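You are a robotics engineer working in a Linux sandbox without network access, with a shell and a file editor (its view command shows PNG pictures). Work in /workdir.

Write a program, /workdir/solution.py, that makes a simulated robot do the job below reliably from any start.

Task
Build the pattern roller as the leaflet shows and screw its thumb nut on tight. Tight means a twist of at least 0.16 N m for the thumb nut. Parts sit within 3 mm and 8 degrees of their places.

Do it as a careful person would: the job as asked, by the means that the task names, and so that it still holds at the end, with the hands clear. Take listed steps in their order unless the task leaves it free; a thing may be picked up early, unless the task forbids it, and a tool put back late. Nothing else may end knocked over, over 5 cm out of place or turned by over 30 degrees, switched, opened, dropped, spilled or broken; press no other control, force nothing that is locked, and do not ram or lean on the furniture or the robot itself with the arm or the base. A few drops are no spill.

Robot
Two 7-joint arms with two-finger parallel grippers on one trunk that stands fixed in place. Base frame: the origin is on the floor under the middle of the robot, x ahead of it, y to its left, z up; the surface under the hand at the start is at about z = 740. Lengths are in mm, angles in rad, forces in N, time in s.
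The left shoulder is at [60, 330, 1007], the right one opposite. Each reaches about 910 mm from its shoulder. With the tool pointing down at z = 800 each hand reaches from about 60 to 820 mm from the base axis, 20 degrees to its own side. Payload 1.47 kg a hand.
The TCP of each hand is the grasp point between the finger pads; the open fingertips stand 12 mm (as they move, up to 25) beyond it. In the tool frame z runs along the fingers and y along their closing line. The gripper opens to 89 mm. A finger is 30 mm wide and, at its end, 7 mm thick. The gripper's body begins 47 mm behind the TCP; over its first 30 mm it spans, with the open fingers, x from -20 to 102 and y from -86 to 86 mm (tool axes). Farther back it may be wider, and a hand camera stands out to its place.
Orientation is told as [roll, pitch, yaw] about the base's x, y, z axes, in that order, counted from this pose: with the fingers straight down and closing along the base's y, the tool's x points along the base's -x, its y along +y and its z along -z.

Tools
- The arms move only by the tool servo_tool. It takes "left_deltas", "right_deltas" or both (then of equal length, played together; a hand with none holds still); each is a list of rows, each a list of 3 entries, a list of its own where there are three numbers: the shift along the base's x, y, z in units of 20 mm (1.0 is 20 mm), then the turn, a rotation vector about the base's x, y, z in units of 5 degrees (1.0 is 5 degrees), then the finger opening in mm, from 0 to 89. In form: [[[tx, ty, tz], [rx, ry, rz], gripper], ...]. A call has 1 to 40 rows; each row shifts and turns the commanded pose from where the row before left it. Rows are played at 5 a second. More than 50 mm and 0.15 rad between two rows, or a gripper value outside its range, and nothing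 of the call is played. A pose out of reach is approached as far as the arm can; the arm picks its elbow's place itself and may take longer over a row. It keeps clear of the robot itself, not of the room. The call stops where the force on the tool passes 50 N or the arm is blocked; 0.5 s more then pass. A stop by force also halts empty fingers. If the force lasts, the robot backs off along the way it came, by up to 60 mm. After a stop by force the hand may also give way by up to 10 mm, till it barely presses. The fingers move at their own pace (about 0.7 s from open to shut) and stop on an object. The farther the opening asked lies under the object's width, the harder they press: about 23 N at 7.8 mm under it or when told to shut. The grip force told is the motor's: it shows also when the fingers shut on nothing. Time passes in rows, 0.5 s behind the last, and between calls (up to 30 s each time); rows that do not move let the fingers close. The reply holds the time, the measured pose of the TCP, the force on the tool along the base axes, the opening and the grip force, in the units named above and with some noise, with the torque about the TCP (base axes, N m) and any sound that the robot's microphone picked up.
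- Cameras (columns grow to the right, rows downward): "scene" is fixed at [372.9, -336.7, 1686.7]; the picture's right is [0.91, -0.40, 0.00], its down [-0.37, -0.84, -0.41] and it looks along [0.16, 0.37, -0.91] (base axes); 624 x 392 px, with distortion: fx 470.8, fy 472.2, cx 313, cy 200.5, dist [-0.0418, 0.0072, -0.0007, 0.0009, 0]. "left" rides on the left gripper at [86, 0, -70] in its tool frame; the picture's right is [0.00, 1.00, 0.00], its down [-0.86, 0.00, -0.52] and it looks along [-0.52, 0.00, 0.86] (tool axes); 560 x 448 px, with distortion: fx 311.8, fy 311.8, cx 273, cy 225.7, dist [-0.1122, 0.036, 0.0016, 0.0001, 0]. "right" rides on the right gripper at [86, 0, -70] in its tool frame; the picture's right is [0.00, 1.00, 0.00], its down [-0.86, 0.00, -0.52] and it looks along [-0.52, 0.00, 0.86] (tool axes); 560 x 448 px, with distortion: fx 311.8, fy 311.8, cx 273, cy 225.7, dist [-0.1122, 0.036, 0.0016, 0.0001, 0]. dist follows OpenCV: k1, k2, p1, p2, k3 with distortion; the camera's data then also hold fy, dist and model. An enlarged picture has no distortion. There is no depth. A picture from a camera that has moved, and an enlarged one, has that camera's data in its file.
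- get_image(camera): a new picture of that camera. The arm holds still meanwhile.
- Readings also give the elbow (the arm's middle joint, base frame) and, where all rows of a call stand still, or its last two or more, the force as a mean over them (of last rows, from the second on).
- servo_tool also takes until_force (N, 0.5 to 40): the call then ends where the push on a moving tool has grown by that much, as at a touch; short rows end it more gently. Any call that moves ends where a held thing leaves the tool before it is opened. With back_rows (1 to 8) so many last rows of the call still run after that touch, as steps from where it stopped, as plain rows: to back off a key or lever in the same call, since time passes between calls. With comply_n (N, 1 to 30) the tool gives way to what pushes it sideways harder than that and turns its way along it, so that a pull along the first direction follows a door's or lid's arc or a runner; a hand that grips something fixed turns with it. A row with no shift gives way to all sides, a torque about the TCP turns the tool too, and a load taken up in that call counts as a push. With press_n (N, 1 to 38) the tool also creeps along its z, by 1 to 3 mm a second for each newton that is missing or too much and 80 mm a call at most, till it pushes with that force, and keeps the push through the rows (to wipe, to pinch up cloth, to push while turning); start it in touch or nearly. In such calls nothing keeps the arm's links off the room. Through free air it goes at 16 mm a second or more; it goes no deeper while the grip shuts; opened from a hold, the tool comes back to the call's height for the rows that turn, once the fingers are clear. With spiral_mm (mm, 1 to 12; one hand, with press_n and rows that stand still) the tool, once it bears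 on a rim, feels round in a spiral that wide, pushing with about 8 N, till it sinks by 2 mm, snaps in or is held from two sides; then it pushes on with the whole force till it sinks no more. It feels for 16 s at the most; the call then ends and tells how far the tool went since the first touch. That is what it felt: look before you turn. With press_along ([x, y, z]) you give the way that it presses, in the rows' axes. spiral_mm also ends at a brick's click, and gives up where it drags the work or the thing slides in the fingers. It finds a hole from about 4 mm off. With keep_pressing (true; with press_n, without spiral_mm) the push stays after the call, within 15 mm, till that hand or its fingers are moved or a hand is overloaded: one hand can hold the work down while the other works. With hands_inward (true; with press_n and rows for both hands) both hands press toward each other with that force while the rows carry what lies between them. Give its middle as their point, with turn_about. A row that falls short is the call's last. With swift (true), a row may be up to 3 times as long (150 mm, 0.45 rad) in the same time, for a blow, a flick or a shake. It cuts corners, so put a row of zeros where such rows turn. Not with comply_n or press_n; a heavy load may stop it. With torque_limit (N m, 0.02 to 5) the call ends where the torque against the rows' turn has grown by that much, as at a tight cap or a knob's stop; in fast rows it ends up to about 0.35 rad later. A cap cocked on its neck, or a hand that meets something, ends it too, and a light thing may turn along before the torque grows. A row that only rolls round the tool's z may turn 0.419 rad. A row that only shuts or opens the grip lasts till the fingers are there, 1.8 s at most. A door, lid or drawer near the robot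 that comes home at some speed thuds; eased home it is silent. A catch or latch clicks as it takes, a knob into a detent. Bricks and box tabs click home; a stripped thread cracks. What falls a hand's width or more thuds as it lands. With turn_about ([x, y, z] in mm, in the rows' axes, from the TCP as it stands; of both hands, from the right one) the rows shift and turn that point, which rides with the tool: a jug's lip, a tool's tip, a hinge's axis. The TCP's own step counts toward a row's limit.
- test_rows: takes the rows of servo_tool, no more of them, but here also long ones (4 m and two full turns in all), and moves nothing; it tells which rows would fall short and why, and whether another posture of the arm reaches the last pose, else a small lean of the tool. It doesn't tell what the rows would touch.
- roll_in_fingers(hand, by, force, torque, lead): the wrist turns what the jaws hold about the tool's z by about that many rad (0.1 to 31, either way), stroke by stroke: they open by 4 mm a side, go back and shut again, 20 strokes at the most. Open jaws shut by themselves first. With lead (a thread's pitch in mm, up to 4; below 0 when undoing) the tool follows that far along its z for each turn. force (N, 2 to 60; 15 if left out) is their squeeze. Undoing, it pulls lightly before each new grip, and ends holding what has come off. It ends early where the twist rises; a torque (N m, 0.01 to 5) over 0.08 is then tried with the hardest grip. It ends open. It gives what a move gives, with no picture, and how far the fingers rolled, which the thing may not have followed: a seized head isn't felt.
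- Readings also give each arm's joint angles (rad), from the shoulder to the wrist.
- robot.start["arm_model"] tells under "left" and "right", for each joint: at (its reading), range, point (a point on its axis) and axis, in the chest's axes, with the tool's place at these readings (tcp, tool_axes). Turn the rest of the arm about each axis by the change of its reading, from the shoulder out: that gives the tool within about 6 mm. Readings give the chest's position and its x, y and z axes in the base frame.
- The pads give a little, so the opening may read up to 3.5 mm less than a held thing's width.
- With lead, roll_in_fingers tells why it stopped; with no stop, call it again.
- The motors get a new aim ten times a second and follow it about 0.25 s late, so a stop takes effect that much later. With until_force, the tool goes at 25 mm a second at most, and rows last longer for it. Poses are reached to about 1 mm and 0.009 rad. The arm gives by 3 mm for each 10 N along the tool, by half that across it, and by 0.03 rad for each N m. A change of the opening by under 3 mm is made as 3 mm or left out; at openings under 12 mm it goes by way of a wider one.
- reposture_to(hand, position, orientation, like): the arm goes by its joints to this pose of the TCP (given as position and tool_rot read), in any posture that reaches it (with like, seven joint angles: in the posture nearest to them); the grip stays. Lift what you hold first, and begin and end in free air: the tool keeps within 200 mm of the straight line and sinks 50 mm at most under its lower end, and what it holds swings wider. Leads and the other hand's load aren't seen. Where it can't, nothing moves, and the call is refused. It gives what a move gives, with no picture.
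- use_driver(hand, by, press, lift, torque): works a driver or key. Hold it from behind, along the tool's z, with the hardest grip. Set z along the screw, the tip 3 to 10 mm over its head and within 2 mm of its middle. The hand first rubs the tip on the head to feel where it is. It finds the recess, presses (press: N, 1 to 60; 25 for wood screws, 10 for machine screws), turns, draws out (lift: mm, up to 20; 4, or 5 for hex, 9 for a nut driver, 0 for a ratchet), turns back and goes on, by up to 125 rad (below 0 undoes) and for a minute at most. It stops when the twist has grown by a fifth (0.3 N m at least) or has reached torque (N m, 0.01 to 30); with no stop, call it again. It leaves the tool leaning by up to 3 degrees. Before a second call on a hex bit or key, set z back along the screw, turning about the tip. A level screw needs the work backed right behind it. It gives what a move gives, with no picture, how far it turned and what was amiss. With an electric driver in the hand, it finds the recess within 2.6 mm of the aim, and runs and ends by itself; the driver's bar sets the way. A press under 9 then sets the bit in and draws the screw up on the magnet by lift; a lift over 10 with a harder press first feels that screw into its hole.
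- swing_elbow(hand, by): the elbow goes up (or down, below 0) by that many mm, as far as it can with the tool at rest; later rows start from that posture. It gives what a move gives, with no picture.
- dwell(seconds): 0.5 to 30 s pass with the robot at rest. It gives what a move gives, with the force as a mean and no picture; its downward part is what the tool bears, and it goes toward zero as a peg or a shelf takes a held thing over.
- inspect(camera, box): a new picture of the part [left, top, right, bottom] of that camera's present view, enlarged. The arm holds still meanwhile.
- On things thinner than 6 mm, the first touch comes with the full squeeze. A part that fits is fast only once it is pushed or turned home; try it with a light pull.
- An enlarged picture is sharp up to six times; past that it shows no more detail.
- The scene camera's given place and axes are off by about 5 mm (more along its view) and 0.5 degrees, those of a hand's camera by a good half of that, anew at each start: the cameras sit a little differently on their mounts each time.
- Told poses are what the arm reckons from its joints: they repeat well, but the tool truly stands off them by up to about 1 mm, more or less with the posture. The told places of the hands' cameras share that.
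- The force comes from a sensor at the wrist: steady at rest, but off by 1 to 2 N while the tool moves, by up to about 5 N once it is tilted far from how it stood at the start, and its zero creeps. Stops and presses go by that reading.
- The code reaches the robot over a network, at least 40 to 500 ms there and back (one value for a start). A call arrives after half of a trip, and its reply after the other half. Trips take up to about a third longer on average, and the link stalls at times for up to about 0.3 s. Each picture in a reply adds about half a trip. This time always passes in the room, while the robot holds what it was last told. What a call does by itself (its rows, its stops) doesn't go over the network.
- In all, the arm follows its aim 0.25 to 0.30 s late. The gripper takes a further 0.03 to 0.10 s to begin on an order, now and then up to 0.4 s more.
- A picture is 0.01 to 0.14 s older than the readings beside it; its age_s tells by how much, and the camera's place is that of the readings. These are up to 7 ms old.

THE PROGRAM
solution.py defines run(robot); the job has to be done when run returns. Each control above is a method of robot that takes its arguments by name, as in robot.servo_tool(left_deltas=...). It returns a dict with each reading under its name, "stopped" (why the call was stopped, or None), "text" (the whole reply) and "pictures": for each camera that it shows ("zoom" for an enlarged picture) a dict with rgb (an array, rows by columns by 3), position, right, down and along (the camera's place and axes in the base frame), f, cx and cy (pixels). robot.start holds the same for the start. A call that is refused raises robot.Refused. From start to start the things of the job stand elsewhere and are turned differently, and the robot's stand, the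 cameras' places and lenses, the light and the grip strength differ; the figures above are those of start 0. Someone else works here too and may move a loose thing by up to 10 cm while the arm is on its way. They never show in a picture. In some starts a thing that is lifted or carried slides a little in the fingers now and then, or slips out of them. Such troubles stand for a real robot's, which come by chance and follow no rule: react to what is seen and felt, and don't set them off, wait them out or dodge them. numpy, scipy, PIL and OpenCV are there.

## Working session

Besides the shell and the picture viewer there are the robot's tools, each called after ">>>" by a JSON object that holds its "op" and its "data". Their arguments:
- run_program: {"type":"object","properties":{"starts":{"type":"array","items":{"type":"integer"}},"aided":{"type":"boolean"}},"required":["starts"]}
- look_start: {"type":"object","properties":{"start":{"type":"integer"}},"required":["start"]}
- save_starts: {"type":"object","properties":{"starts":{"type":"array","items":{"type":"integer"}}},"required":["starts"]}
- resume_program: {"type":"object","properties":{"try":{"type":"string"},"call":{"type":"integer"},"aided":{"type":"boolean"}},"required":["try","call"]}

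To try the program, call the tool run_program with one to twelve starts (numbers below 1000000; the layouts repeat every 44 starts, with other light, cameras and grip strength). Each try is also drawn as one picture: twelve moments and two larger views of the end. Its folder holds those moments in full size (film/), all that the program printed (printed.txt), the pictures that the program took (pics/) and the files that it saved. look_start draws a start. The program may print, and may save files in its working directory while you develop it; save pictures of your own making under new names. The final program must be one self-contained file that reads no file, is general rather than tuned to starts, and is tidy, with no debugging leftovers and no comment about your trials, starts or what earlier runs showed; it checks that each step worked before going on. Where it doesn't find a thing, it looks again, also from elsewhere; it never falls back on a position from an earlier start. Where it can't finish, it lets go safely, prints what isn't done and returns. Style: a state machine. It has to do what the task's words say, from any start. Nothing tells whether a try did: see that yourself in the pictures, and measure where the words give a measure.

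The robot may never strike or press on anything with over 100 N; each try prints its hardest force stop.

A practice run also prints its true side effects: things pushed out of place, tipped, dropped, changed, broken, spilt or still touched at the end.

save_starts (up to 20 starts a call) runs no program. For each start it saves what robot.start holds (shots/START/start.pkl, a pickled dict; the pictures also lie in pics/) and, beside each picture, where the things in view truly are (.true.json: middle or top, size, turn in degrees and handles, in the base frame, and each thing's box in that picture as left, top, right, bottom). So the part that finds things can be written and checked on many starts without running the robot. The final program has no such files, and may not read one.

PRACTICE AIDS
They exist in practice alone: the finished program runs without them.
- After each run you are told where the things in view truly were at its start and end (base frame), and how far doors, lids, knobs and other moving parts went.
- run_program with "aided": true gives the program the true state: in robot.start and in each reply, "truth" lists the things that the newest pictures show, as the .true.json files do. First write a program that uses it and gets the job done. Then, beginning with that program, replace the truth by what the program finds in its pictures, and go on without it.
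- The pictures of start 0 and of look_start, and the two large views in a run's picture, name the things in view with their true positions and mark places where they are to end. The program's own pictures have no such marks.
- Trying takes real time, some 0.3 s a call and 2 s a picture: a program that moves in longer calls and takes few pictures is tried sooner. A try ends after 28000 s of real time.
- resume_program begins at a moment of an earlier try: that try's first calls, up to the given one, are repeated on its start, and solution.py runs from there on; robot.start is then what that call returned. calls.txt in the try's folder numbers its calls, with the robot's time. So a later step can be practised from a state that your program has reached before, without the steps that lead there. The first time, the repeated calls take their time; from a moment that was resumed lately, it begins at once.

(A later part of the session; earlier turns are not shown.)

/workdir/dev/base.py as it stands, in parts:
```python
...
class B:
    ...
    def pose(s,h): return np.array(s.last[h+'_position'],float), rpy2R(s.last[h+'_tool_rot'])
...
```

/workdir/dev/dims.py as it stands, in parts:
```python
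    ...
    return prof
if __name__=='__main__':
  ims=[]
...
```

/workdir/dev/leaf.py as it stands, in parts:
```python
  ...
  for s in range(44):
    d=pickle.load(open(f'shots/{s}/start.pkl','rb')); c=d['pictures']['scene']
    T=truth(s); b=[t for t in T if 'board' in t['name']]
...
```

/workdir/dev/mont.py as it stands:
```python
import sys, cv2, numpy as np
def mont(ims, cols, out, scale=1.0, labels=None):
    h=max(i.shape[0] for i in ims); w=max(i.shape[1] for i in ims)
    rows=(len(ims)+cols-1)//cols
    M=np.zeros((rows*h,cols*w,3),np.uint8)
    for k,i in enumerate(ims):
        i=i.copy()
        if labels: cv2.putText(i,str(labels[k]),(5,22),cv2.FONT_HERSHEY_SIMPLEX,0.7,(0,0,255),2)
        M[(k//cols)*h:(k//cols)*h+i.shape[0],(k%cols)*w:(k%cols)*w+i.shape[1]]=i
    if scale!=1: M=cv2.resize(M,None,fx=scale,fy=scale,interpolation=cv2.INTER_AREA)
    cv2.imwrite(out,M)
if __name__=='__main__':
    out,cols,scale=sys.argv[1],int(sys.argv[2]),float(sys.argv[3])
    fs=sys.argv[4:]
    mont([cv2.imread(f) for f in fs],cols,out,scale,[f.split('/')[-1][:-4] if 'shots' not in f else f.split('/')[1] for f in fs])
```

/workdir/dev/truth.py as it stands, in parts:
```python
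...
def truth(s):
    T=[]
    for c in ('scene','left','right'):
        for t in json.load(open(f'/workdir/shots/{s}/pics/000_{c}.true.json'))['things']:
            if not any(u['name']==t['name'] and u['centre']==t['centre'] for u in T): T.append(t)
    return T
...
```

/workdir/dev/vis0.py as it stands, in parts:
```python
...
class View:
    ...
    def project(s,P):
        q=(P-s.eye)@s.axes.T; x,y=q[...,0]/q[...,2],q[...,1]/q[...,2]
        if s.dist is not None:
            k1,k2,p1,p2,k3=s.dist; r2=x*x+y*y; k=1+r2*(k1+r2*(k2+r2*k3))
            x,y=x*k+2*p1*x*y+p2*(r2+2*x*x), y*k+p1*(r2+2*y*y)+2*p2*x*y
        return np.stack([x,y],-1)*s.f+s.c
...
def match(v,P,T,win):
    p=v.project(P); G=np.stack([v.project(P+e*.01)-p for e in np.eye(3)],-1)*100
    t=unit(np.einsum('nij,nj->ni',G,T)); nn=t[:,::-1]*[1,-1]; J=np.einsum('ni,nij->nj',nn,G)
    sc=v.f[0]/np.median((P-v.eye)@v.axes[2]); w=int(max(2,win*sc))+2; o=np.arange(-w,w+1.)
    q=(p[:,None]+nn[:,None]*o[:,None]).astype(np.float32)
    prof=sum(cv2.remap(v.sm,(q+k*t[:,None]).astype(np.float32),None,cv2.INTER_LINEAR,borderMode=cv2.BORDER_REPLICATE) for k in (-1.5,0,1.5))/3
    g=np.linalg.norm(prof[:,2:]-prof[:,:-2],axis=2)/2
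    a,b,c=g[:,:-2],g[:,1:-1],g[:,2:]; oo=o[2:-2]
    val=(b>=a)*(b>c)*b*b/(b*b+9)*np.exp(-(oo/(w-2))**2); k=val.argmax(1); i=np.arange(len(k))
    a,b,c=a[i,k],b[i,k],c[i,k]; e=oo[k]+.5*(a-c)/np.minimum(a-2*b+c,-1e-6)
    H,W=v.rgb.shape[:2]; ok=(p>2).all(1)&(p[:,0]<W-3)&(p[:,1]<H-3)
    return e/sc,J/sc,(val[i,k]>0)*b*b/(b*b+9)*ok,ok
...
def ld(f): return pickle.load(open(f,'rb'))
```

View /workdir/view/m1.png

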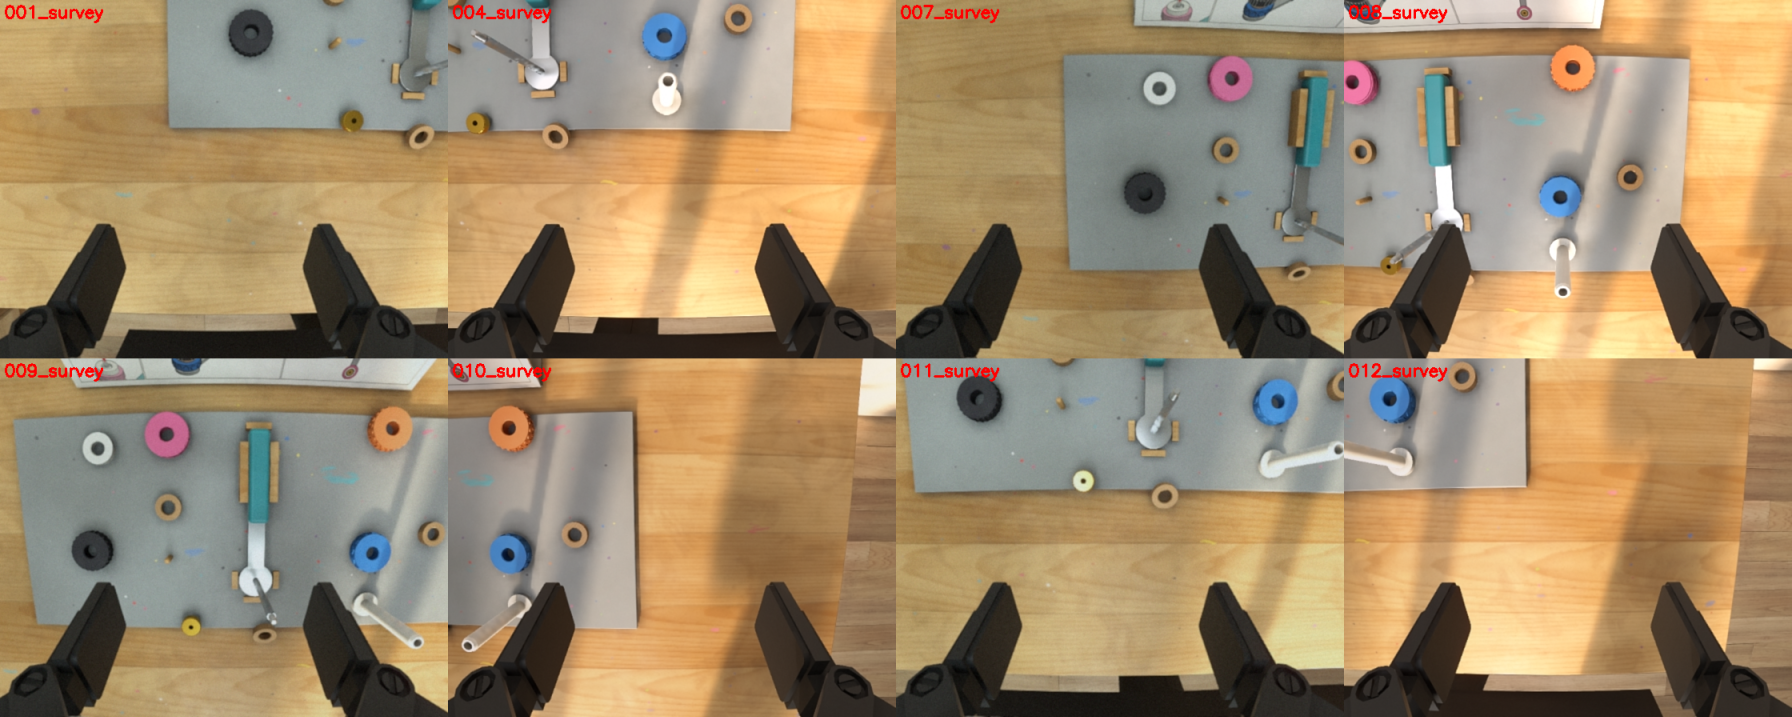

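View /workdir/view/m2.png

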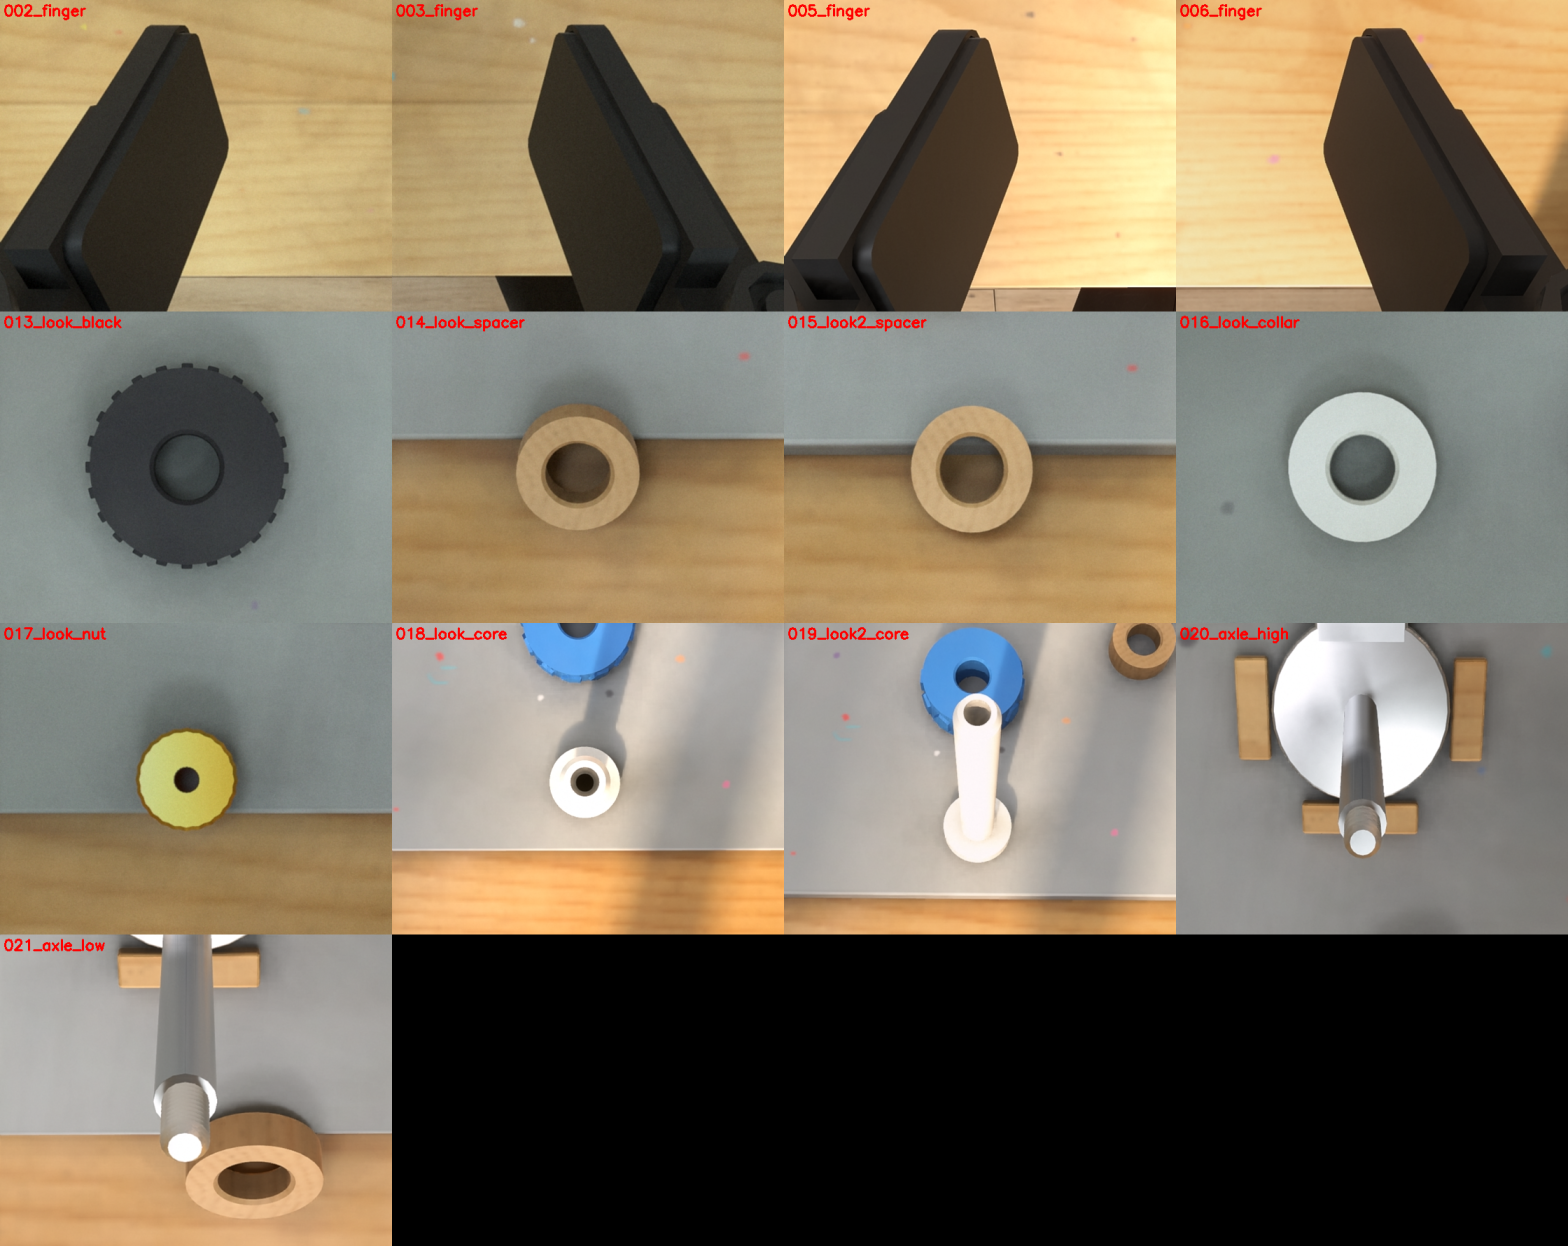

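```bash
cd /workdir && python3 - <<'E'
import pickle, json, numpy as np
d=pickle.load(open('shots/5/start.pkl','rb'))
print([k for k in d])
for j in d['arm_model']['left']['joints'] if isinstance(d['arm_model']['left'],dict) and 'joints' in d['arm_model']['left'] else [d['arm_model']['left']]: print(j)
print({k:v for k,v in d['arm_model']['left'].items() if k!='joints'})
print(pickle.load(open('runs/009_start5/truth.pk','rb'))[:12])
print({k:v for k,v in d['pictures']['left'].items() if k!='rgb'})
E
ls runs/009_start5/pics | head; cat runs/009_start5/pics/$(ls runs/009_start5/pics | grep zoom | grep json | head -1); head -30 runs/009_start5/calls.txt | cut -c1-200
```

```text
['stopped', 'text', 't', 'left_position', 'left_tool_rot', 'left_wrist_force', 'left_ft_torque', 'left_finger_gap', 'left_finger_force', 'left_joint angles', 'left_elbow', 'right_position', 'right_tool_rot', 'right_wrist_force', 'right_ft_torque', 'right_finger_gap', 'right_finger_force', 'right_joint angles', 'right_elbow', 'chest position', 'chest axes', 'pictures', 'arm_model']
{'at': [0.63094, -0.45815, -0.28833, 2.21744, -0.12881, 1.36677, -2.74401], 'range': [[-3.05433, 3.05433], [-2.02458, 2.05949], [-3.05433, 3.05433], [-0.05236, 3.15905], [-3.05433, 3.05433], [-1.65806, 3.10669], [-3.05433, 3.05433]], 'point': [[60.0, 330.0, 0.0], [60.0, 330.0, 0.0], [-44.6, 406.4, 262.8], [0.6, 391.9, 285.1], [328.1, 265.3, 291.1], [328.1, 265.3, 291.1], [398.3, 235.8, 194.2]], 'axis': [[0.0, 0.0, -1.0], [0.5899, 0.8074, 0.0], [0.3571, -0.2609, -0.8969], [0.3597, 0.9246, -0.1257], [-0.9031, 0.3789, 0.2021], [0.3868, 0.9221, 0.0], [-0.0005, 0.0002, 1.0]], 'slides': [False, False, False, False, False, False, False], 'tcp': [398.3, 235.8, 44.4], 'tool_axes': [[-1.0, -0.0003, -0.0005], [-0.0003, 1.0, -0.0002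], [0.0005, -0.0002, -1.0]]}
{'at': [0.63094, -0.45815, -0.28833, 2.21744, -0.12881, 1.36677, -2.74401], 'range': [[-3.05433, 3.05433], [-2.02458, 2.05949], [-3.05433, 3.05433], [-0.05236, 3.15905], [-3.05433, 3.05433], [-1.65806, 3.10669], [-3.05433, 3.05433]], 'point': [[60.0, 330.0, 0.0], [60.0, 330.0, 0.0], [-44.6, 406.4, 262.8], [0.6, 391.9, 285.1], [328.1, 265.3, 291.1], [328.1, 265.3, 291.1], [398.3, 235.8, 194.2]], 'axis': [[0.0, 0.0, -1.0], [0.5899, 0.8074, 0.0], [0.3571, -0.2609, -0.8969], [0.3597, 0.9246, -0.1257], [-0.9031, 0.3789, 0.2021], [0.3868, 0.9221, 0.0], [-0.0005, 0.0002, 1.0]], 'slides': [False, False, False, False, False, False, False], 'tcp': [398.3, 235.8, 44.4], 'tool_axes': [[-1.0, -0.0003, -0.0005], [-0.0003, 1.0, -0.0002], [0.0005, -0.0002, -1.0]]}
[{'name': 'roller core', 'centre': [549.0, -102.0, 799.0], 'size': [34.0, 34.0, 100.0], 'yaw': 158.0, 'tilt': 0, 'foot_top_z': [749.0, 849.0]}, {'name': 'blue pattern ring', 'centre': [622.0, -99.0, 756.0], 'size': [52.0, 52.0, 14.0], 'yaw': -66.0, 'tilt': 0, 'foot_top_z': [749.0, 763.0]}, {'name': 'wooden spacer', 'centre': [646.0, -186.0, 753.0], 'size': [32.0, 32.0, 9.0], 'yaw': 77.0, 'tilt': 0, 'foot_top_z': [749.0, 758.0]}, {'name': 'black pattern ring', 'centre': [625.0, 260.0, 756.0], 'size': [52.0, 52.0, 14.0], 'yaw': -90.0, 'tilt': 0, 'foot_top_z': [749.0, 763.0]}, {'name': 'wooden spacer', 'centre': [679.0, 159.0, 753.0], 'size': [32.0, 32.0, 9.0], 'yaw': 54.0, 'tilt': 0, 'foot_top_z': [749.0, 758.0]}, {'name': 'orange pattern ring', 'centre': [776.0, -113.0, 756.0], 'size': [52.0, 52.0, 14.0], 'yaw': -16.0, 'tilt': 0, 'foot_top_z': [749.0, 763.0]}, {'name': 'wooden spacer', 'centre': [507.0, 35.0, 750.0], 'size': [32.0, 32.0, 9.0], 'yaw': 159.0, 'tilt': 24, 'foot_top_z': [738.0, 763.0]},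 {'name': 'pink pattern ring', 'centre': [765.0, 158.0, 756.0], 'size': [52.0, 52.0, 14.0], 'yaw': 162.0, 'tilt': 0, 'foot_top_z': [749.0, 763.0]}, {'name': 'end collar', 'centre': [752.0, 244.0, 753.0], 'size': [38.0, 38.0, 9.0], 'yaw': -114.0, 'tilt': 0, 'foot_top_z': [749.0, 758.0]}, {'name': 'thumb nut', 'centre': [524.0, 134.0, 756.0], 'size': [26.0, 26.0, 14.0], 'yaw': 150.0, 'tilt': 0, 'foot_top_z': [749.0, 763.0]}, {'name': 'grey work board', 'centre': [655.0, 50.0, 755.0], 'size': [620.0, 280.0, 31.0], 'yaw': -90.0, 'tilt': 0, 'foot_top_z': [740.0, 771.0]}, {'name': 'pattern roller frame', 'centre': [666.0, 50.0, 807.0], 'size': [44.0, 207.0, 116.0], 'yaw': -90.0, 'tilt': 0, 'foot_top_z': [749.0, 865.0]}]
{'position': array([ 311.4,  235.5, 1121.6]), 'right': array([ 1.e-04,  1.e+00, -0.e+00]), 'down': array([ 8.557e-01, -1.000e-04,  5.174e-01]), 'along': array([ 5.174e-01, -1.000e-04, -8.557e-01]), 'f': 311.8, 'cx': 273.0, 'cy': 225.7, 'fy': 311.8, 'dist': array([-1.122e-01,  3.600e-02,  1.600e-03,  1.000e-04,  0.000e+00]), 'model': 'radial', 'age_s': 0.042}
000_left.json
000_left.png
000_right.json
000_right.png
000_scene.json
000_scene.png
005_left.json
005_left.png
006_zoom.json
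006_zoom.png
{"position": [499.3, 299.2, 1060.3], "right": [-0.0031, -1.0, -0.0039], "down": [-0.987, 0.0024, 0.1606], "along": [-0.1606, 0.0044, -0.987], "f": 954.5, "cx": 689.8, "cy": -133.1, "age_s": 0.048}1 1.2 s servo_tool
2 3.4 s servo_tool
3 5.0 s servo_tool
4 5.1 s get_image
5 5.1 s inspect
6 5.2 s inspect
7 5.3 s get_image
8 5.4 s inspect
9 5.5 s inspect
10 7.7 s servo_tool
11 7.7 s get_image
12 7.8 s get_image
13 10.2 s servo_tool
14 10.2 s get_image
15 10.3 s get_image
16 12.5 s servo_tool
17 12.6 s get_image
18 12.7 s get_image
19 14.0 s servo_tool
20 16.4 s servo_tool
21 16.4 s inspect
22 19.0 s servo_tool
23 19.1 s inspect
24 20.9 s servo_tool
25 20.9 s inspect
26 23.5 s servo_tool
27 23.5 s inspect
28 25.3 s servo_tool
29 25.4 s inspect
30 26.8 s servo_tool
```

```bash
cd /workdir && cat runs/008_start0/solution.py | sed -n '70,200p'; tail -40 runs/008_start0/printed.txt | cut -c1-420
```

```text
    sp=things(robot,'spacer')
    seq=[(things(robot,'core')[0],16,100,753),(things(robot,'blue')[0],52,14,759),(sp[0],32,9,773),(things(robot,'black')[0],52,14,782),(sp[1],32,9,796),(things(robot,'orange')[0],52,14,805),(sp[2],32,9,819),(things(robot,'pink')[0],52,14,828),(things(robot,'collar')[0],38,9,842),(things(robot,'nut')[0],26,14,853)]
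    for t,D,H,zs in seq:
        nm=t['name'].split()[0]; c=np.array(t['centre']); c[2]=749; h='left' if c[1]>=ax[1] else 'right'
        print('==',nm,h)
        R=RF
        if nm=='end': R=Ry(-8)@RF
        if nm=='pink': R=Rz(-50)@RF
        up=np.array([0,0,1.])
        off=(H-14 if H>50 else ext(D)+1.2)
        g=c+up*off if nm!='end' else c+up*(off+2)+[-3,0,0]
        b.move(h,[g[0],g[1],960],R,g=D+14)
        b.move(h,g+up*70+R[:,0]*-60,R) if nm not in('pink','thumb') else b.move(h,g+up*110,R)
        shot(b,h,c+up*H,max(D,34)*1.7,nm+'_far')
        b.move(h,g+up*45,R)
        shot(b,h,c+up*H,max(D,34)*1.7,nm+'_near')
        o=b.move(h,g,R,step=6,until_force=4); brief(o,h)
        o=b.move(h,g=D-10,tail=2); brief(o,h)
        p,_=b.pose(h); rel=R.T@(c-p); rel[1]=0
        b.move(h,[p[0],p[1],880+off],R)
        if nm=='pink': R=RF
        base=np.array([ax[0],ax[1],0])-R@rel
        fix(b,h,base+up*880-R[:,0]*35,R)
        p,Rr=b.pose(h)
        shot(b,h,p+Rr@rel+up*(H if H<50 else 5),max(D,34)*1.5,nm+'_held')
        if H>50: shot(b,h,p+Rr@rel+up*H,40,nm+'_heldtop')
        shot(b,h,ax-up*10,40,nm+'_axle')
        shot(b,h,ax,40,nm+'_full',full=True)
        fix(b,h,base+up*868,R)
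        zt=max(zs,865+2-47-off)
        if nm=='thumb':
            o=b.move(h,base+up*858,R,step=1,until_force=3); brief(o,h)
            shot(b,h,ax,50,nm+'_on')
            for k in range(8):
                o=b.up(robot.roll_in_fingers(hand=h,by=25,force=10,torque=0.22,lead=1.0)); brief(o,h)
                shot(b,h,ax,50,nm+'_roll')
                if o['stopped']: break
            b.g[h]=40
        else:
            o=b.move(h,base+up*(zt-1),R,step=4,until_force=4); brief(o,h)
            o=b.move(h,g=D+10,tail=2); brief(o,h)
        p,_=b.pose(h)
        b.move(h,[p[0],p[1],900],R)
        shot(b,h,ax-up*50,130,nm+'_after')
        b.move(h,[p[0],p[1],960],R)
        b.move(h,home[h],RF)
STOP stopped in row 4 (right hand): the held thing left the tool; the commanded pose is now the measured one
100.7 right [535.1, 0.3, 820.0] [0.005, -0.002, -3.141] F [0.3, 0.2, 0.1] T [-0.03, 0.04, 0.01] gap 22.1 0.0 None []
102.3 right [535.2, 0.4, 820.3] [0.003, -0.002, -3.141] F [0.3, 0.3, 0.2] T [-0.05, 0.05, 0.01] gap 41.9 0.1 None []
== black left
117.6 left [615.5, 167.3, 773.4] [-0.002, 0.003, 3.14] F [-0.2, 0.7, -0.2] T [-0.11, -0.03, 0.0] gap 66.0 0.1 None []
119.7 left [615.2, 167.3, 773.8] [-0.002, 0.005, 3.14] F [1.8, -0.4, 2.2] T [-0.06, -0.05, -0.04] gap 50.2 22.1 None []
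132.9 left [535.4, -0.6, 818.8] [0.002, 0.002, -3.141] F [-0.2, 0.8, -0.4] T [-0.12, -0.02, -0.01] gap 50.2 21.6 None []
134.5 left [535.8, -0.2, 818.7] [0.002, 0.0, -3.14] F [-0.2, 0.9, -0.2] T [-0.14, -0.02, 0.0] gap 62.0 0.1 None []
== wooden right
148.7 right [702.6, -91.3, 775.6] [0.002, -0.002, 3.14] F [0.3, 0.2, 0.2] T [-0.03, 0.03, 0.01] gap 45.9 0.1 None []
150.2 right [702.5, -91.2, 775.3] [0.002, -0.002, 3.14] F [0.1, 0.2, 0.6] T [0.01, -0.02, 0.0] gap 31.7 20.1 None []
163.2 right [535.1, 0.2, 820.0] [0.004, -0.003, -3.14] F [-0.1, 0.3, 0.1] T [-0.05, -0.01, 0.01] gap 31.7 19.4 None []
164.8 right [535.1, 0.3, 820.2] [0.004, -0.003, -3.14] F [0.1, 0.2, 0.2] T [-0.03, 0.02, 0.01] gap 41.6 0.0 None []
== orange right
180.4 right [574.6, -220.3, 772.6] [0.0, 0.003, 3.138] F [0.1, 0.4, 0.2] T [-0.06, 0.02, 0.01] gap 65.7 0.1 None []
182.5 right [574.5, -220.3, 773.1] [-0.004, 0.0, 3.138] F [-0.4, 0.0, 2.7] T [-0.01, 0.03, 0.0] gap 50.5 21.7 None []
195.5 right [534.6, -0.2, 828.1] [-0.004, 0.006, -3.138] F [0.1, 0.3, 0.1] T [-0.01, 0.02, 0.0] gap 50.5 22.0 None []
197.1 right [534.4, -0.1, 828.1] [-0.007, 0.0, 3.14] F [0.2, 0.4, 0.2] T [-0.05, 0.03, 0.0] gap 62.4 0.0 None []
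== wooden right
213.1 right [498.0, -91.2, 774.3] [0.0, -0.004, -3.141] F [0.1, 0.2, 0.0] T [-0.03, 0.01, 0.0] gap 46.5 0.0 None []
214.9 right [497.6, -90.6, 775.0] [-0.002, -0.002, -3.14] F [-0.1, 2.1, 1.9] T [-0.01, 0.0, 0.03] gap 30.7 18.7 None []
227.4 right [535.5, -0.0, 844.8] [-0.002, -0.005, -3.142] F [-0.2, 0.2, 0.2] T [-0.02, 0.02, 0.0] gap 30.7 18.2 None []
229.0 right [535.3, -0.0, 844.5] [-0.002, -0.003, -3.142] F [0.0, 0.3, 0.3] T [-0.05, 0.01, 0.0] gap 42.2 0.0 None []
== pink left
242.6 left [578.1, 73.9, 772.8] [-0.005, -0.002, 2.267] F [-0.6, 0.4, -0.1] T [-0.09, -0.07, 0.0] gap 66.0 0.1 None []
244.8 left [578.6, 74.5, 773.4] [-0.007, -0.001, 2.269] F [-0.8, 1.1, 2.2] T [-0.03, -0.06, 0.02] gap 50.2 22.1 None []
256.5 left [536.3, -0.5, 850.8] [-0.002, 0.002, -3.14] F [-0.2, 0.6, -0.3] T [-0.1, -0.01, 0.0] gap 50.2 21.3 None []
258.1 left [536.2, -0.4, 850.7] [-0.002, 0.002, -3.14] F [-0.2, 0.7, 0.0] T [-0.1, -0.01, 0.0] gap 62.0 0.1 None []
== end left
274.6 left [729.1, 164.5, 775.7] [-0.002, 0.139, -3.14] F [-0.4, 0.6, -0.1] T [-0.09, -0.05, -0.01] gap 52.1 0.1 None []
276.4 left [729.2, 164.4, 775.9] [-0.002, 0.14, 3.138] F [-0.3, 0.6, 0.1] T [-0.09, -0.04, -0.01] gap 37.6 19.5 None []
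287.9 left [534.0, -0.4, 867.8] [-0.007, 0.141, -3.142] F [-0.5, 0.5, 0.0] T [-0.1, -0.05, -0.01] gap 37.0 18.7 None []
289.5 left [533.9, -0.3, 867.9] [-0.007, 0.141, -3.142] F [-0.5, 0.7, 0.1] T [-0.11, -0.06, -0.01] gap 47.9 0.1 None []
== thumb left
304.4 left [510.6, 105.0, 775.0] [0.005, -0.004, -3.14] F [-0.2, 0.6, 0.2] T [-0.09, -0.03, 0.01] gap 39.9 0.0 None []
306.0 left [510.6, 105.0, 775.0] [0.005, -0.004, -3.14] F [-0.4, 0.8, 0.1] T [-0.11, -0.04, 0.01] gap 25.7 19.1 None []
STOP stopped in row 11 (left hand): the force on the tool changed by as much as was asked; the commanded pose now lies on the row's line, as far along as the tool got
317.2 left [534.7, -0.4, 886.0] [0.0, 0.002, -3.141] F [-0.5, 0.3, -0.1] T [-0.03, -0.02, -0.02] gap 25.7 19.7 stopped in row 11 (left hand): the force on the tool changed by as much as was asked; the commanded pose now lies on the row's line, as far along as the tool got ["stopped in row 11 (left hand): the force on the tool changed by as much as was asked; the commanded pose now lies on the row's line, as far along
378.6 left [534.3, -0.8, 883.6] [0.014, 0.005, -0.361] F [-0.2, 0.5, 0.1] T [-0.07, -0.02, 0.0] gap 38.3 0.1 None ['fingers rolled: 19.199', 'strokes: 7']
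455.0 left [535.2, 0.9, 880.1] [0.0, -0.019, 0.96] F [-0.3, 0.5, -0.1] T [-0.07, -0.04, 0.0] gap 38.3 0.1 the twist at the wrist rose to the torque asked for ['fingers rolled: 18.326', 'strokes: 8', 'stopped: the twist at the wrist rose to the torque asked for']
```

```bash
cd /workdir && cat > dev/fix.py <<'E'
import sys; sys.path.insert(0,'dev')
from vis0 import *
from mont import mont
ims=[]
for s,z in ((5,749),(5,771),(9,749),(9,771)):
    T=ld(f'runs/009_start{s}/truth.pk'); fr=[t for t in T if 'frame' in t['name']][0]; ax=np.array(fr['centre'])+[-81.5,0,0]
    for f in sorted(glob.glob(f'runs/009_start{s}/*survey.pkl'))[3:5]:
        v=View(ld(f)['pic']); k=3
        u=np.arange(215,-75,-1/k); w=np.arange(140,-50,-1/k)
        P=np.stack([ax[0]+u[:,None]+0*w,ax[1]+w+0*u[:,None],z+0*u[:,None]+0*w],-1)
        im=cv2.remap(v.rgb,v.project(P).astype(np.float32),None,cv2.INTER_CUBIC).clip(0,255).astype(np.uint8)[...,::-1].copy()
        for a in range(-60,215,20):
            y=int((215-a)*k); cv2.line(im,(0,y),(1000,y),(0,0,255) if a==0 else (0,255,255),1); cv2.putText(im,str(a),(0,y),0,.45,(0,0,0))
        for a in range(-40,140,20):
            x=int((140-a)*k); cv2.line(im,(x,0),(x,1000),(0,0,255) if a==0 else (0,255,255),1); cv2.putText(im,str(a),(x,860),0,.45,(0,0,0))
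        cv2.putText(im,f'{s} z{z} eye {(v.eye-ax).round()}',(40,30),0,.6,(0,0,255),2)
        ims.append(im)
mont(ims[:4],4,'view/m1.png',.85)
E
python3 dev/fix.py
```

```text
(no output)
```

View /workdir/view/m1.png

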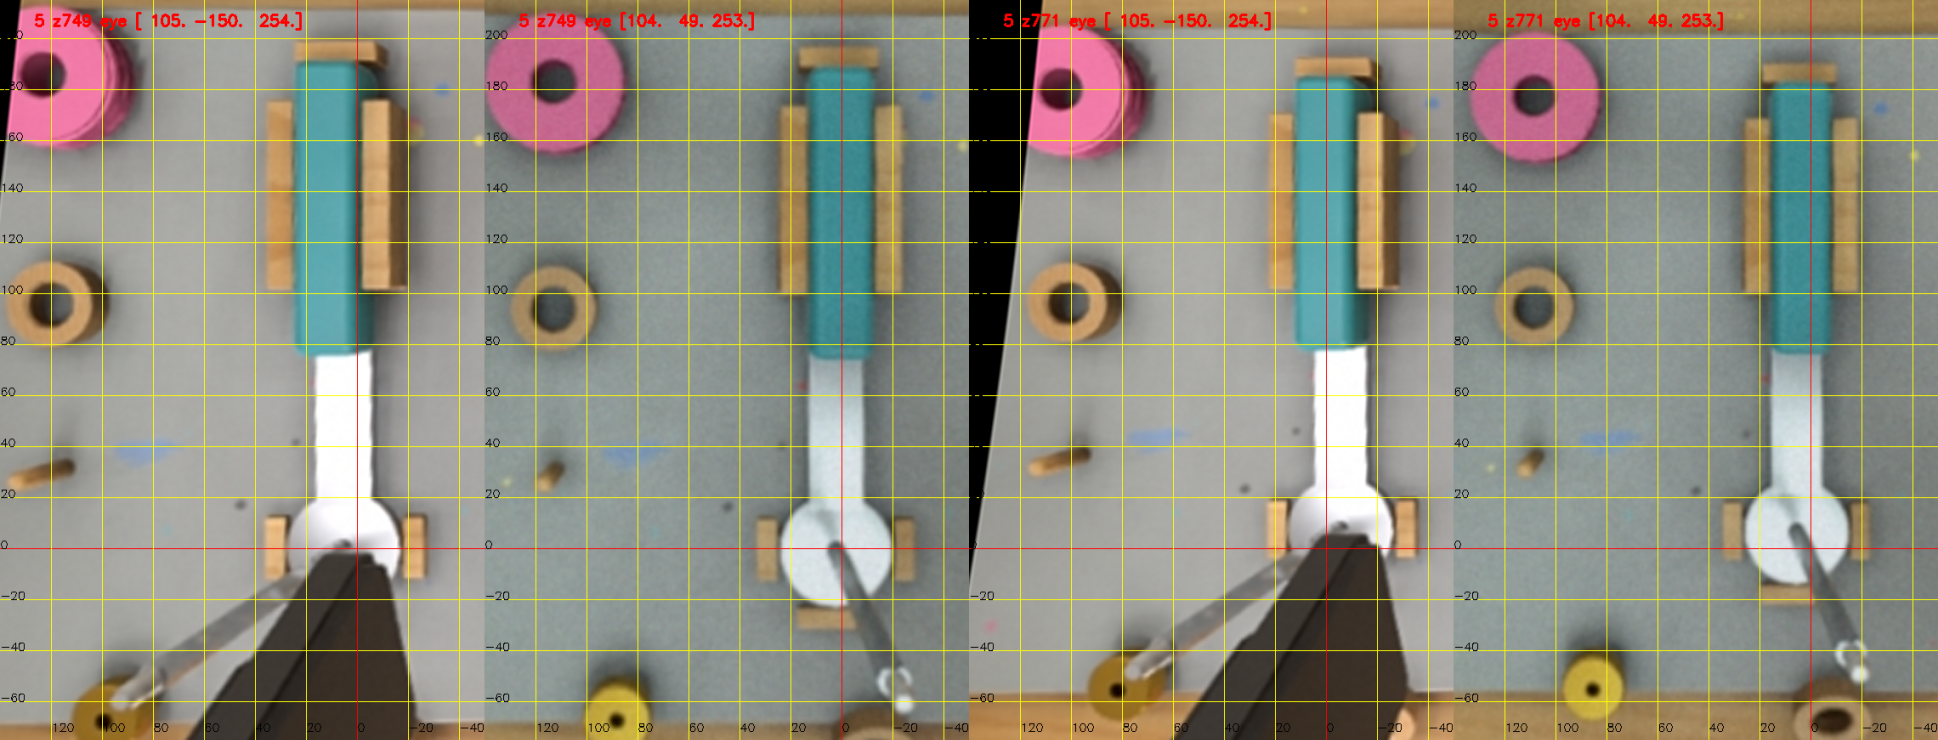

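```bash
mkdir -p /workdir/src && cd /workdir && cat > src/a_geometry.py <<'E'
"""Builds the pattern roller of the leaflet and screws its thumb nut tight.

All parts are bodies of revolution, so each is described by its profile and found by matching
that profile's outline to the edges in the pictures of the hand cameras. A state machine takes
the parts in the leaflet's order: look, grasp, measure in the hand, thread on the axle, check.
Lengths are in mm, angles in degrees, forces in N, all in the base frame unless noted.
"""
from dataclasses import dataclass
from functools import cached_property
from itertools import product

import cv2
import numpy as np
from scipy.spatial.transform import Rotation

# ---------------------------------------------------------------------------------- geometry

X, Y, UP = np.eye(3)


def unit(vectors):
    return vectors / np.maximum(np.linalg.norm(vectors, axis=-1, keepdims=True), 1e-9)


def across(axis):
    """Two unit vectors at right angles to the axis and to each other."""
    first = unit(np.cross(Y if abs(axis[1]) < 0.9 else X, axis))
    return first, np.cross(axis, first)


def turn(axis, degrees):
    return Rotation.from_rotvec(np.radians(degrees) * np.asarray(axis, float)).as_matrix()


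def shortest_turn(source, target):
    normal = np.cross(source, target)
    return turn(unit(normal), angle(source, target))


def angle(first, second):
    return float(np.degrees(np.arccos(np.clip(first @ second, -1, 1))))


def flat(vector):
    return np.asarray(vector, float) * [1, 1, 0]


def grid(reach, pitch, first=X, second=Y):
    """Offsets that cover a square in the plane of two directions."""
    steps = np.arange(-round(reach / pitch), round(reach / pitch) + 1) * pitch
    return (steps[:, None, None] * first + steps[None, :, None] * second).reshape(-1, 3)


@dataclass
class Pose:
    """Place of a body of revolution: the middle of its foot and the direction of its axis."""
    base: np.ndarray
    axis: np.ndarray

    def at(self, height):
        return self.base + height * self.axis

    @property
    def tilt(self):
        return angle(self.axis, UP)


class Shape:
    """A body of revolution, given by the closed (radius, height) profile of its material."""
    CELL = 0.1

    def __init__(self, profile, plain=()):
        """Corners listed in `plain` show no edge in a picture."""
        self.profile = np.array(profile, float)
        self.radius, self.height = self.profile.max(0)
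        self.corners = [corner for index, corner in enumerate(self.profile)
                        if corner[0] > 0 and index not in plain]
        self.sides = list(zip(self.profile, np.roll(self.profile, -1, 0)))
        cells = np.round(self.profile / self.CELL).astype(np.int32) + [0, 1]
        solid = np.zeros(cells.max(0)[::-1] + 3, np.uint8)
        cv2.fillPoly(solid, [cells.astype(np.int32)], 1)
        self.solid = cv2.erode(solid, np.ones((3, 3), np.uint8))

    @staticmethod
    def _circle(radius, height, step):
        phase = np.linspace(0, 2 * np.pi, max(10, int(2 * np.pi * radius / step)), endpoint=False)
        cos, sin = np.cos(phase), np.sin(phase)
        return (np.stack([radius * cos, radius * sin, np.full_like(cos, height)], 1),
                np.stack([-sin, cos, np.zeros_like(cos)], 1))

    def _visible(self, points, eye):
        """Follows the lines of sight through the material; all in the body's own axes."""
        distances = np.geomspace(0.4, self.height + 2 * self.radius, 24)[:, None]
        path = points[:, None] + unit(eye - points)[:, None] * distances
        row = np.clip(path[..., 2] / self.CELL + 1.5, 0, len(self.solid) - 1)
        column = np.minimum(np.hypot(path[..., 0], path[..., 1]) / self.CELL + 0.5,
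                            self.solid.shape[1] - 1)
        return ~self.solid[row.astype(int), column.astype(int)].any(1)

    @staticmethod
    def _facing(pose, eye):
        """The body's axes with x turned toward the eye, and the eye in these axes."""
        toward = eye - pose.base
        out = unit(toward - (toward @ pose.axis) * pose.axis + 1e-6)
        axes = np.array([out, np.cross(pose.axis, out), pose.axis])
        return axes, axes @ toward

    def outline(self, pose, eye, step):
        """Points and directions of the edges and silhouettes that show from the eye."""
        axes, eye = self._facing(pose, eye)
        pieces = [self._circle(radius, height, step) for radius, height in self.corners]
        for (r0, h0), (r1, h1) in self.sides:
            if h1 - h0 < 2.5 or r0 == 0:
                continue
            cos = (r0 - (r1 - r0) * (h0 - eye[2]) / (h1 - h0)) / max(eye[0], 1e-6)
            if abs(cos) < 1:
                share = np.linspace(0, 1, int((h1 - h0) / step / 2) + 3)[1:-1, None]
                for sin in np.sqrt(1 - cos ** 2) * np.array([1, -1]):
                    foot, top = np.array([[r0 * cos, r0 * sin, h0], [r1 * cos, r1 * sin, h1]])
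                    pieces.append((foot + share * (top - foot), unit(top - foot) + 0 * share))
        points, directions = map(np.concatenate, zip(*pieces))
        shown = self._visible(points, eye)
        return pose.base + points[shown] @ axes, directions[shown] @ axes

    def surface(self, pose, step, eye=None):
        """Points spread over the surface; with an eye, those that show from there."""
        axes, own_eye = self._facing(pose, pose.base + X + Y if eye is None else eye)
        rings = []
        for start, end in self.sides:
            count = max(1, round(np.linalg.norm(end - start) / step))
            shares = (np.arange(count) + (0 if eye is None else 0.5)) / count
            rings += [self._circle(*(start + share * (end - start)), step)[0] for share in shares]
        points = np.concatenate(rings)
        if eye is not None:
            points = points[self._visible(points, own_eye)]
        return pose.base + points @ axes

    def lowest(self, axis):
        """The lowest point, from the middle of the foot, with the axis in that direction."""
        downhill = unit(axis[2] * axis - UP)
        points = self.profile[:, :1] * downhill + self.profile[:, 1:] * axis
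        return points[points[:, 2].argmin()]

E
cat > src/c_vision.py <<'E'
# ------------------------------------------------------------------------------------ vision

class View:
    """A picture with its camera."""

    def __init__(self, picture, eye_shift=0.0):
        self.rgb = np.asarray(picture["rgb"], np.float32)
        self.smooth = cv2.GaussianBlur(self.rgb, (0, 0), 0.8)
        self.eye = np.asarray(picture["position"], float) + eye_shift
        self.axes = np.array([picture["right"], picture["down"], picture["along"]], float)
        self.focal = np.array([picture["f"], picture.get("fy", picture["f"])])
        self.centre = np.array([picture["cx"], picture["cy"]])
        self.lens = picture.get("dist", np.zeros(5))
        self.clear = np.ones(self.rgb.shape[:2], np.uint8)
        self._fields = {}

    def project(self, points):
        seen = (points - self.eye) @ self.axes.T
        depth = np.maximum(seen[..., 2], 1.0)
        x, y = seen[..., 0] / depth, seen[..., 1] / depth
        k1, k2, p1, p2, k3 = self.lens
        r2 = x * x + y * y
        radial = 1 + r2 * (k1 + r2 * (k2 + r2 * k3))
        bent = np.stack([x * radial + 2 * p1 * x * y + p2 * (r2 + 2 * x * x),
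                         y * radial + 2 * p2 * x * y + p1 * (r2 + 2 * y * y)], -1)
        return bent * self.focal + self.centre

    def edge_geometry(self, points, directions):
        """Pixels of edge points, their change per mm of shift, and the edges' normals."""
        probes = self.project(points[:, None] + np.vstack([np.zeros(3), 0.1 * np.eye(3)]))
        pixels, slopes = probes[:, 0], (probes[:, 1:] - probes[:, :1]) / 0.1
        along = unit(np.einsum("ni,nij->nj", directions, slopes))
        return pixels, slopes, along[:, ::-1] * [1, -1]

    def scale(self, point):
        """Pixels per mm at a point."""
        return self.focal[0] / max((point - self.eye) @ self.axes[2], 1.0)

    def cover(self, corners):
        """Marks what lies behind a convex body as hidden."""
        hull = cv2.convexHull(np.clip(self.project(corners), -3000, 3000).astype(np.int32))
        cv2.fillConvexPoly(self.clear, hull, 0)

    def shows(self, points):
        return sample(self.clear, self.project(points)[None], cv2.INTER_NEAREST)[0] > 0

    def colour(self, points):
        """Median hue (degrees), saturation and brightness (0 to 1) of the points."""
        points = points[self.shows(points)]
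        if not len(points):
            return np.zeros(3)
        rgb = np.median(sample(self.smooth, self.project(points)[None])[0], 0)
        return cv2.cvtColor(np.float32([[rgb / 255]]), cv2.COLOR_RGB2HSV)[0, 0]

    def edge_field(self, blur):
        """Cosine and sine of twice the direction of the edge at each pixel, 0 where none is."""
        if blur not in self._fields:
            soft = cv2.GaussianBlur(self.rgb, (0, 0), 0.8 * blur)
            dx = cv2.Sobel(soft, cv2.CV_32F, 1, 0, scale=blur / 8)
            dy = cv2.Sobel(soft, cv2.CV_32F, 0, 1, scale=blur / 8)
            xx, yy, xy = (dx * dx).sum(2), (dy * dy).sum(2), (dx * dy).sum(2)
            field = np.dstack([xx - yy, 2 * xy]) * (self.clear / (xx + yy + 60))[..., None]
            self._fields[blur] = field
        return self._fields[blur]


def sample(image, pixels, method=cv2.INTER_LINEAR):
    return cv2.remap(image, np.ascontiguousarray(pixels, np.float32), None, method)


def scan(view, shape, pose, shifts, pitch):
    """How well the outline lies on edges (up to 1) for each of the shifts, `pitch` mm apart."""
    points, directions = shape.outline(pose, view.eye, 1.5 * pitch + 1)
    pixels, slopes, normals = view.edge_geometry(points, directions)
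    field = view.edge_field(max(1, round(0.5 * pitch * view.scale(pose.base))))
    places = np.float32(shifts) @ np.float32(slopes) + np.float32(pixels)[:, None]
    nx, ny = normals.T
    wanted = np.float32([nx * nx - ny * ny, 2 * nx * ny]).T[:, :, None]
    return (sample(field, places) @ wanted).mean(0)[:, 0]


def match_edges(view, points, directions, window):
    """Looks across each edge point for the picture's edge, up to `window` mm away.

    Gives the distances to it (mm), their change with a shift of the points, and weights.
    """
    pixels, slopes, normals = view.edge_geometry(points, directions)
    scale = view.scale(points.mean(0))
    reach = int(max(2, window * scale))
    steps = np.arange(-reach - 2, reach + 3.0)
    lines = pixels[:, None] + normals[:, None] * steps[:, None]
    sideways = (normals[:, ::-1] * [1, -1])[:, None]
    colours = sum(sample(view.smooth, lines + k * sideways) for k in (-1.5, 0, 1.5)) / 3
    contrast = np.linalg.norm(colours[:, 2:] - colours[:, :-2], axis=2) / 2
    before, here, after = contrast[:, :-2], contrast[:, 1:-1], contrast[:, 2:]
    strength = ((here >= before) & (here > after)) * here ** 2 / (here ** 2 + 9)
    best = np.arange(len(points)), (strength * np.exp(-(steps[2:-2] / reach) ** 2)).argmax(1)
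    bend = np.minimum(before[best] - 2 * here[best] + after[best], -1e-6)
    offsets = steps[2:-2][best[1]] + np.clip(0.5 * (before[best] - after[best]) / bend, -1, 1)
    inside = sample(view.clear, lines[:, [0, -1]], cv2.INTER_NEAREST).all(1)
    gains = np.einsum("nij,nj->ni", slopes, normals)
    return offsets / scale, gains / scale, strength[best] * inside


def robust_step(gains, errors, weights, window, sigmas, pull):
    """Least squares that discounts outliers, with a prior of widths `sigmas` around `pull`."""
    prior = np.diag(1 / np.square(sigmas))
    step = np.zeros(len(sigmas))
    for _ in range(4):
        misfit = (errors - gains @ step) / (0.35 * window)
        trust = weights / (1 + misfit ** 2) ** 2 * 30 / len(errors) / (0.15 * window) ** 2
        step = np.linalg.solve(gains.T @ (gains * trust[:, None]) + prior,
                               gains.T @ (trust * errors) + prior @ pull)
    return step


def fit(view, shape, pose, spread, lean, prior=None):
    """Refines a pose on the edges; gives it with the share of the outline that was found.

    `spread` (mm along x, y, z) and `lean` (degrees) tell how far it may be from the prior pose.
    """
    prior = prior or pose
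    half = shape.height / 2
    middle, axis = pose.at(half), pose.axis
    finest = max(0.35, 1.5 / view.scale(middle))
    sigmas = np.r_[spread, np.radians([lean, lean]), 0.006]
    for window in np.maximum(finest, (2.5, 2, 1.5, 1.2, 1, 0.8, 0.6, 0.5, 0.4, 0.35)):
        points, directions = shape.outline(Pose(middle - half * axis, axis), view.eye, 1.0)
        errors, gains, weights = match_edges(view, points, directions, window)
        arms, hinges = points - middle, np.array(across(axis))
        gains = np.c_[gains, np.cross(arms, gains) @ hinges.T, (gains * arms).sum(1)]
        pull = np.r_[prior.at(half) - middle, hinges @ np.cross(axis, prior.axis), 0]
        step = robust_step(gains, errors, weights, window, sigmas, pull)
        middle, axis = middle + step[:3], unit(axis + np.cross(step[3:5] @ hinges, axis))
    found = weights * np.exp(-((errors - gains @ step) / (0.6 * finest)) ** 2)
    return Pose(middle - half * axis, axis), float(found.mean())

E
cat > dev/fing.py <<'E'
import sys,glob,pickle
ns={}
exec(open('src/a_geometry.py').read()+open('src/c_vision.py').read(),ns); globals().update(ns)
sys.path.insert(0,'dev'); from mont import mont
np.set_printoptions(precision=2,suppress=True,linewidth=170)
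ld=lambda f: pickle.load(open(f,'rb'))
c,s=0.85574,0.51741
CAMAX=np.array([[0,1,0],[-c,0,-s],[-s,0,c]])
def edges(q,y0=44.4):
    zt,xp,xf,ze,t=q
    L=[((-10,0,zt),(10,0,zt)),((-xp,0,zt-6),(-xp,0,zt-22)),((xf,2.8,ze),(xf,5.5,ze)),((xf,t,ze-2),(xf,t,ze-8))]
    P=[];T=[];I=[]
    for sd in (1,-1):
        for i,(a,b) in enumerate(L):
            a=(np.array(a)+[0,y0,0])*[1,sd,1]; b=(np.array(b)+[0,y0,0])*[1,sd,1]
            k=np.linspace(0,1,12)[:,None]; P.append(a+k*(b-a)); T.append(unit(b-a)+0*k); I+=[i]*12
    return np.concatenate(P),np.concatenate(T),np.array(I)
def toolview(pic):
    p=dict(pic); p['position']=np.array([86.,0,-70]); p['right'],p['down'],p['along']=CAMAX; return View(p)
def coarse(views,P,T):
    sh=np.array(list(product(np.arange(-8,8.1,.5),repeat=3))); tot=0
    for v in views:
        px,sl,n=v.edge_geometry(P,T); f=v.edge_field(max(1,round(.3*v.scale(P[0])))); w=np.c_[n[:,0]**2-n[:,1]**2,2*n[:,0]*n[:,1]]
        parts=[]
        for k in range(0,len(sh),30000):
            parts.append((sample(f,v.project(P[:,None]+sh[None,k:k+30000]))@np.float32(w)[:,:,None]).mean(0)[:,0])
        tot=tot+np.concatenate(parts)
    return sh[tot.argmax()],tot.max()
if __name__=='__main__':
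    q=np.array([11.3,15,15,12.3,7.]); ims=[]
    for st in (1,5):
        fs=sorted(glob.glob(f'runs/009_start{st}/*finger.pkl'))
        for k in (0,2):
            vs=[toolview(ld(f)['pic']) for f in fs[k:k+2]]; P,T,I=edges(q); sh,sc=coarse(vs,P,T); print(st,k,sh,sc,ld(fs[k])['gap'])
            for v in vs:
                im=v.rgb.astype(np.uint8)[...,::-1].copy()
                for p in v.project(P+sh): cv2.circle(im,tuple(np.round(p).astype(int).tolist()),2,(0,255,0),-1)
                ims.append(im)
    mont(ims,4,'view/m1.png',.8)
    d=ld(fs[0]); print((np.array([d['pic'][k] for k in('right','down','along')])@d['R']).round(4).tolist())
    A=np.array([[ld(f'shots/{s}/start.pkl')['pictures']['left'][k] for k in('right','down','along')] for s in range(5)]); print(A[:,2].tolist())
E
python3 dev/fing.py
```

```text
1 0 [ 0.  -1.5 -0.5] 0.70623255 88.8
1 2 [ 1.  0. -2.] 0.7258285 88.8
5 0 [-0.5 -2.   1. ] 0.76141465 88.8
5 2 [ 1.  -0.5 -2. ] 0.74886787 88.8
[[-0.001, 1.0, -0.0002], [-0.8555, -0.0009, -0.5178], [-0.5178, -0.0004, 0.8555]]
[[0.5165, -0.0003, -0.8563], [0.5177, -0.0012, -0.8556], [0.518, 0.0006, -0.8554], [0.5152, 0.0, -0.8571], [0.5211, -0.0, -0.8534]]
```

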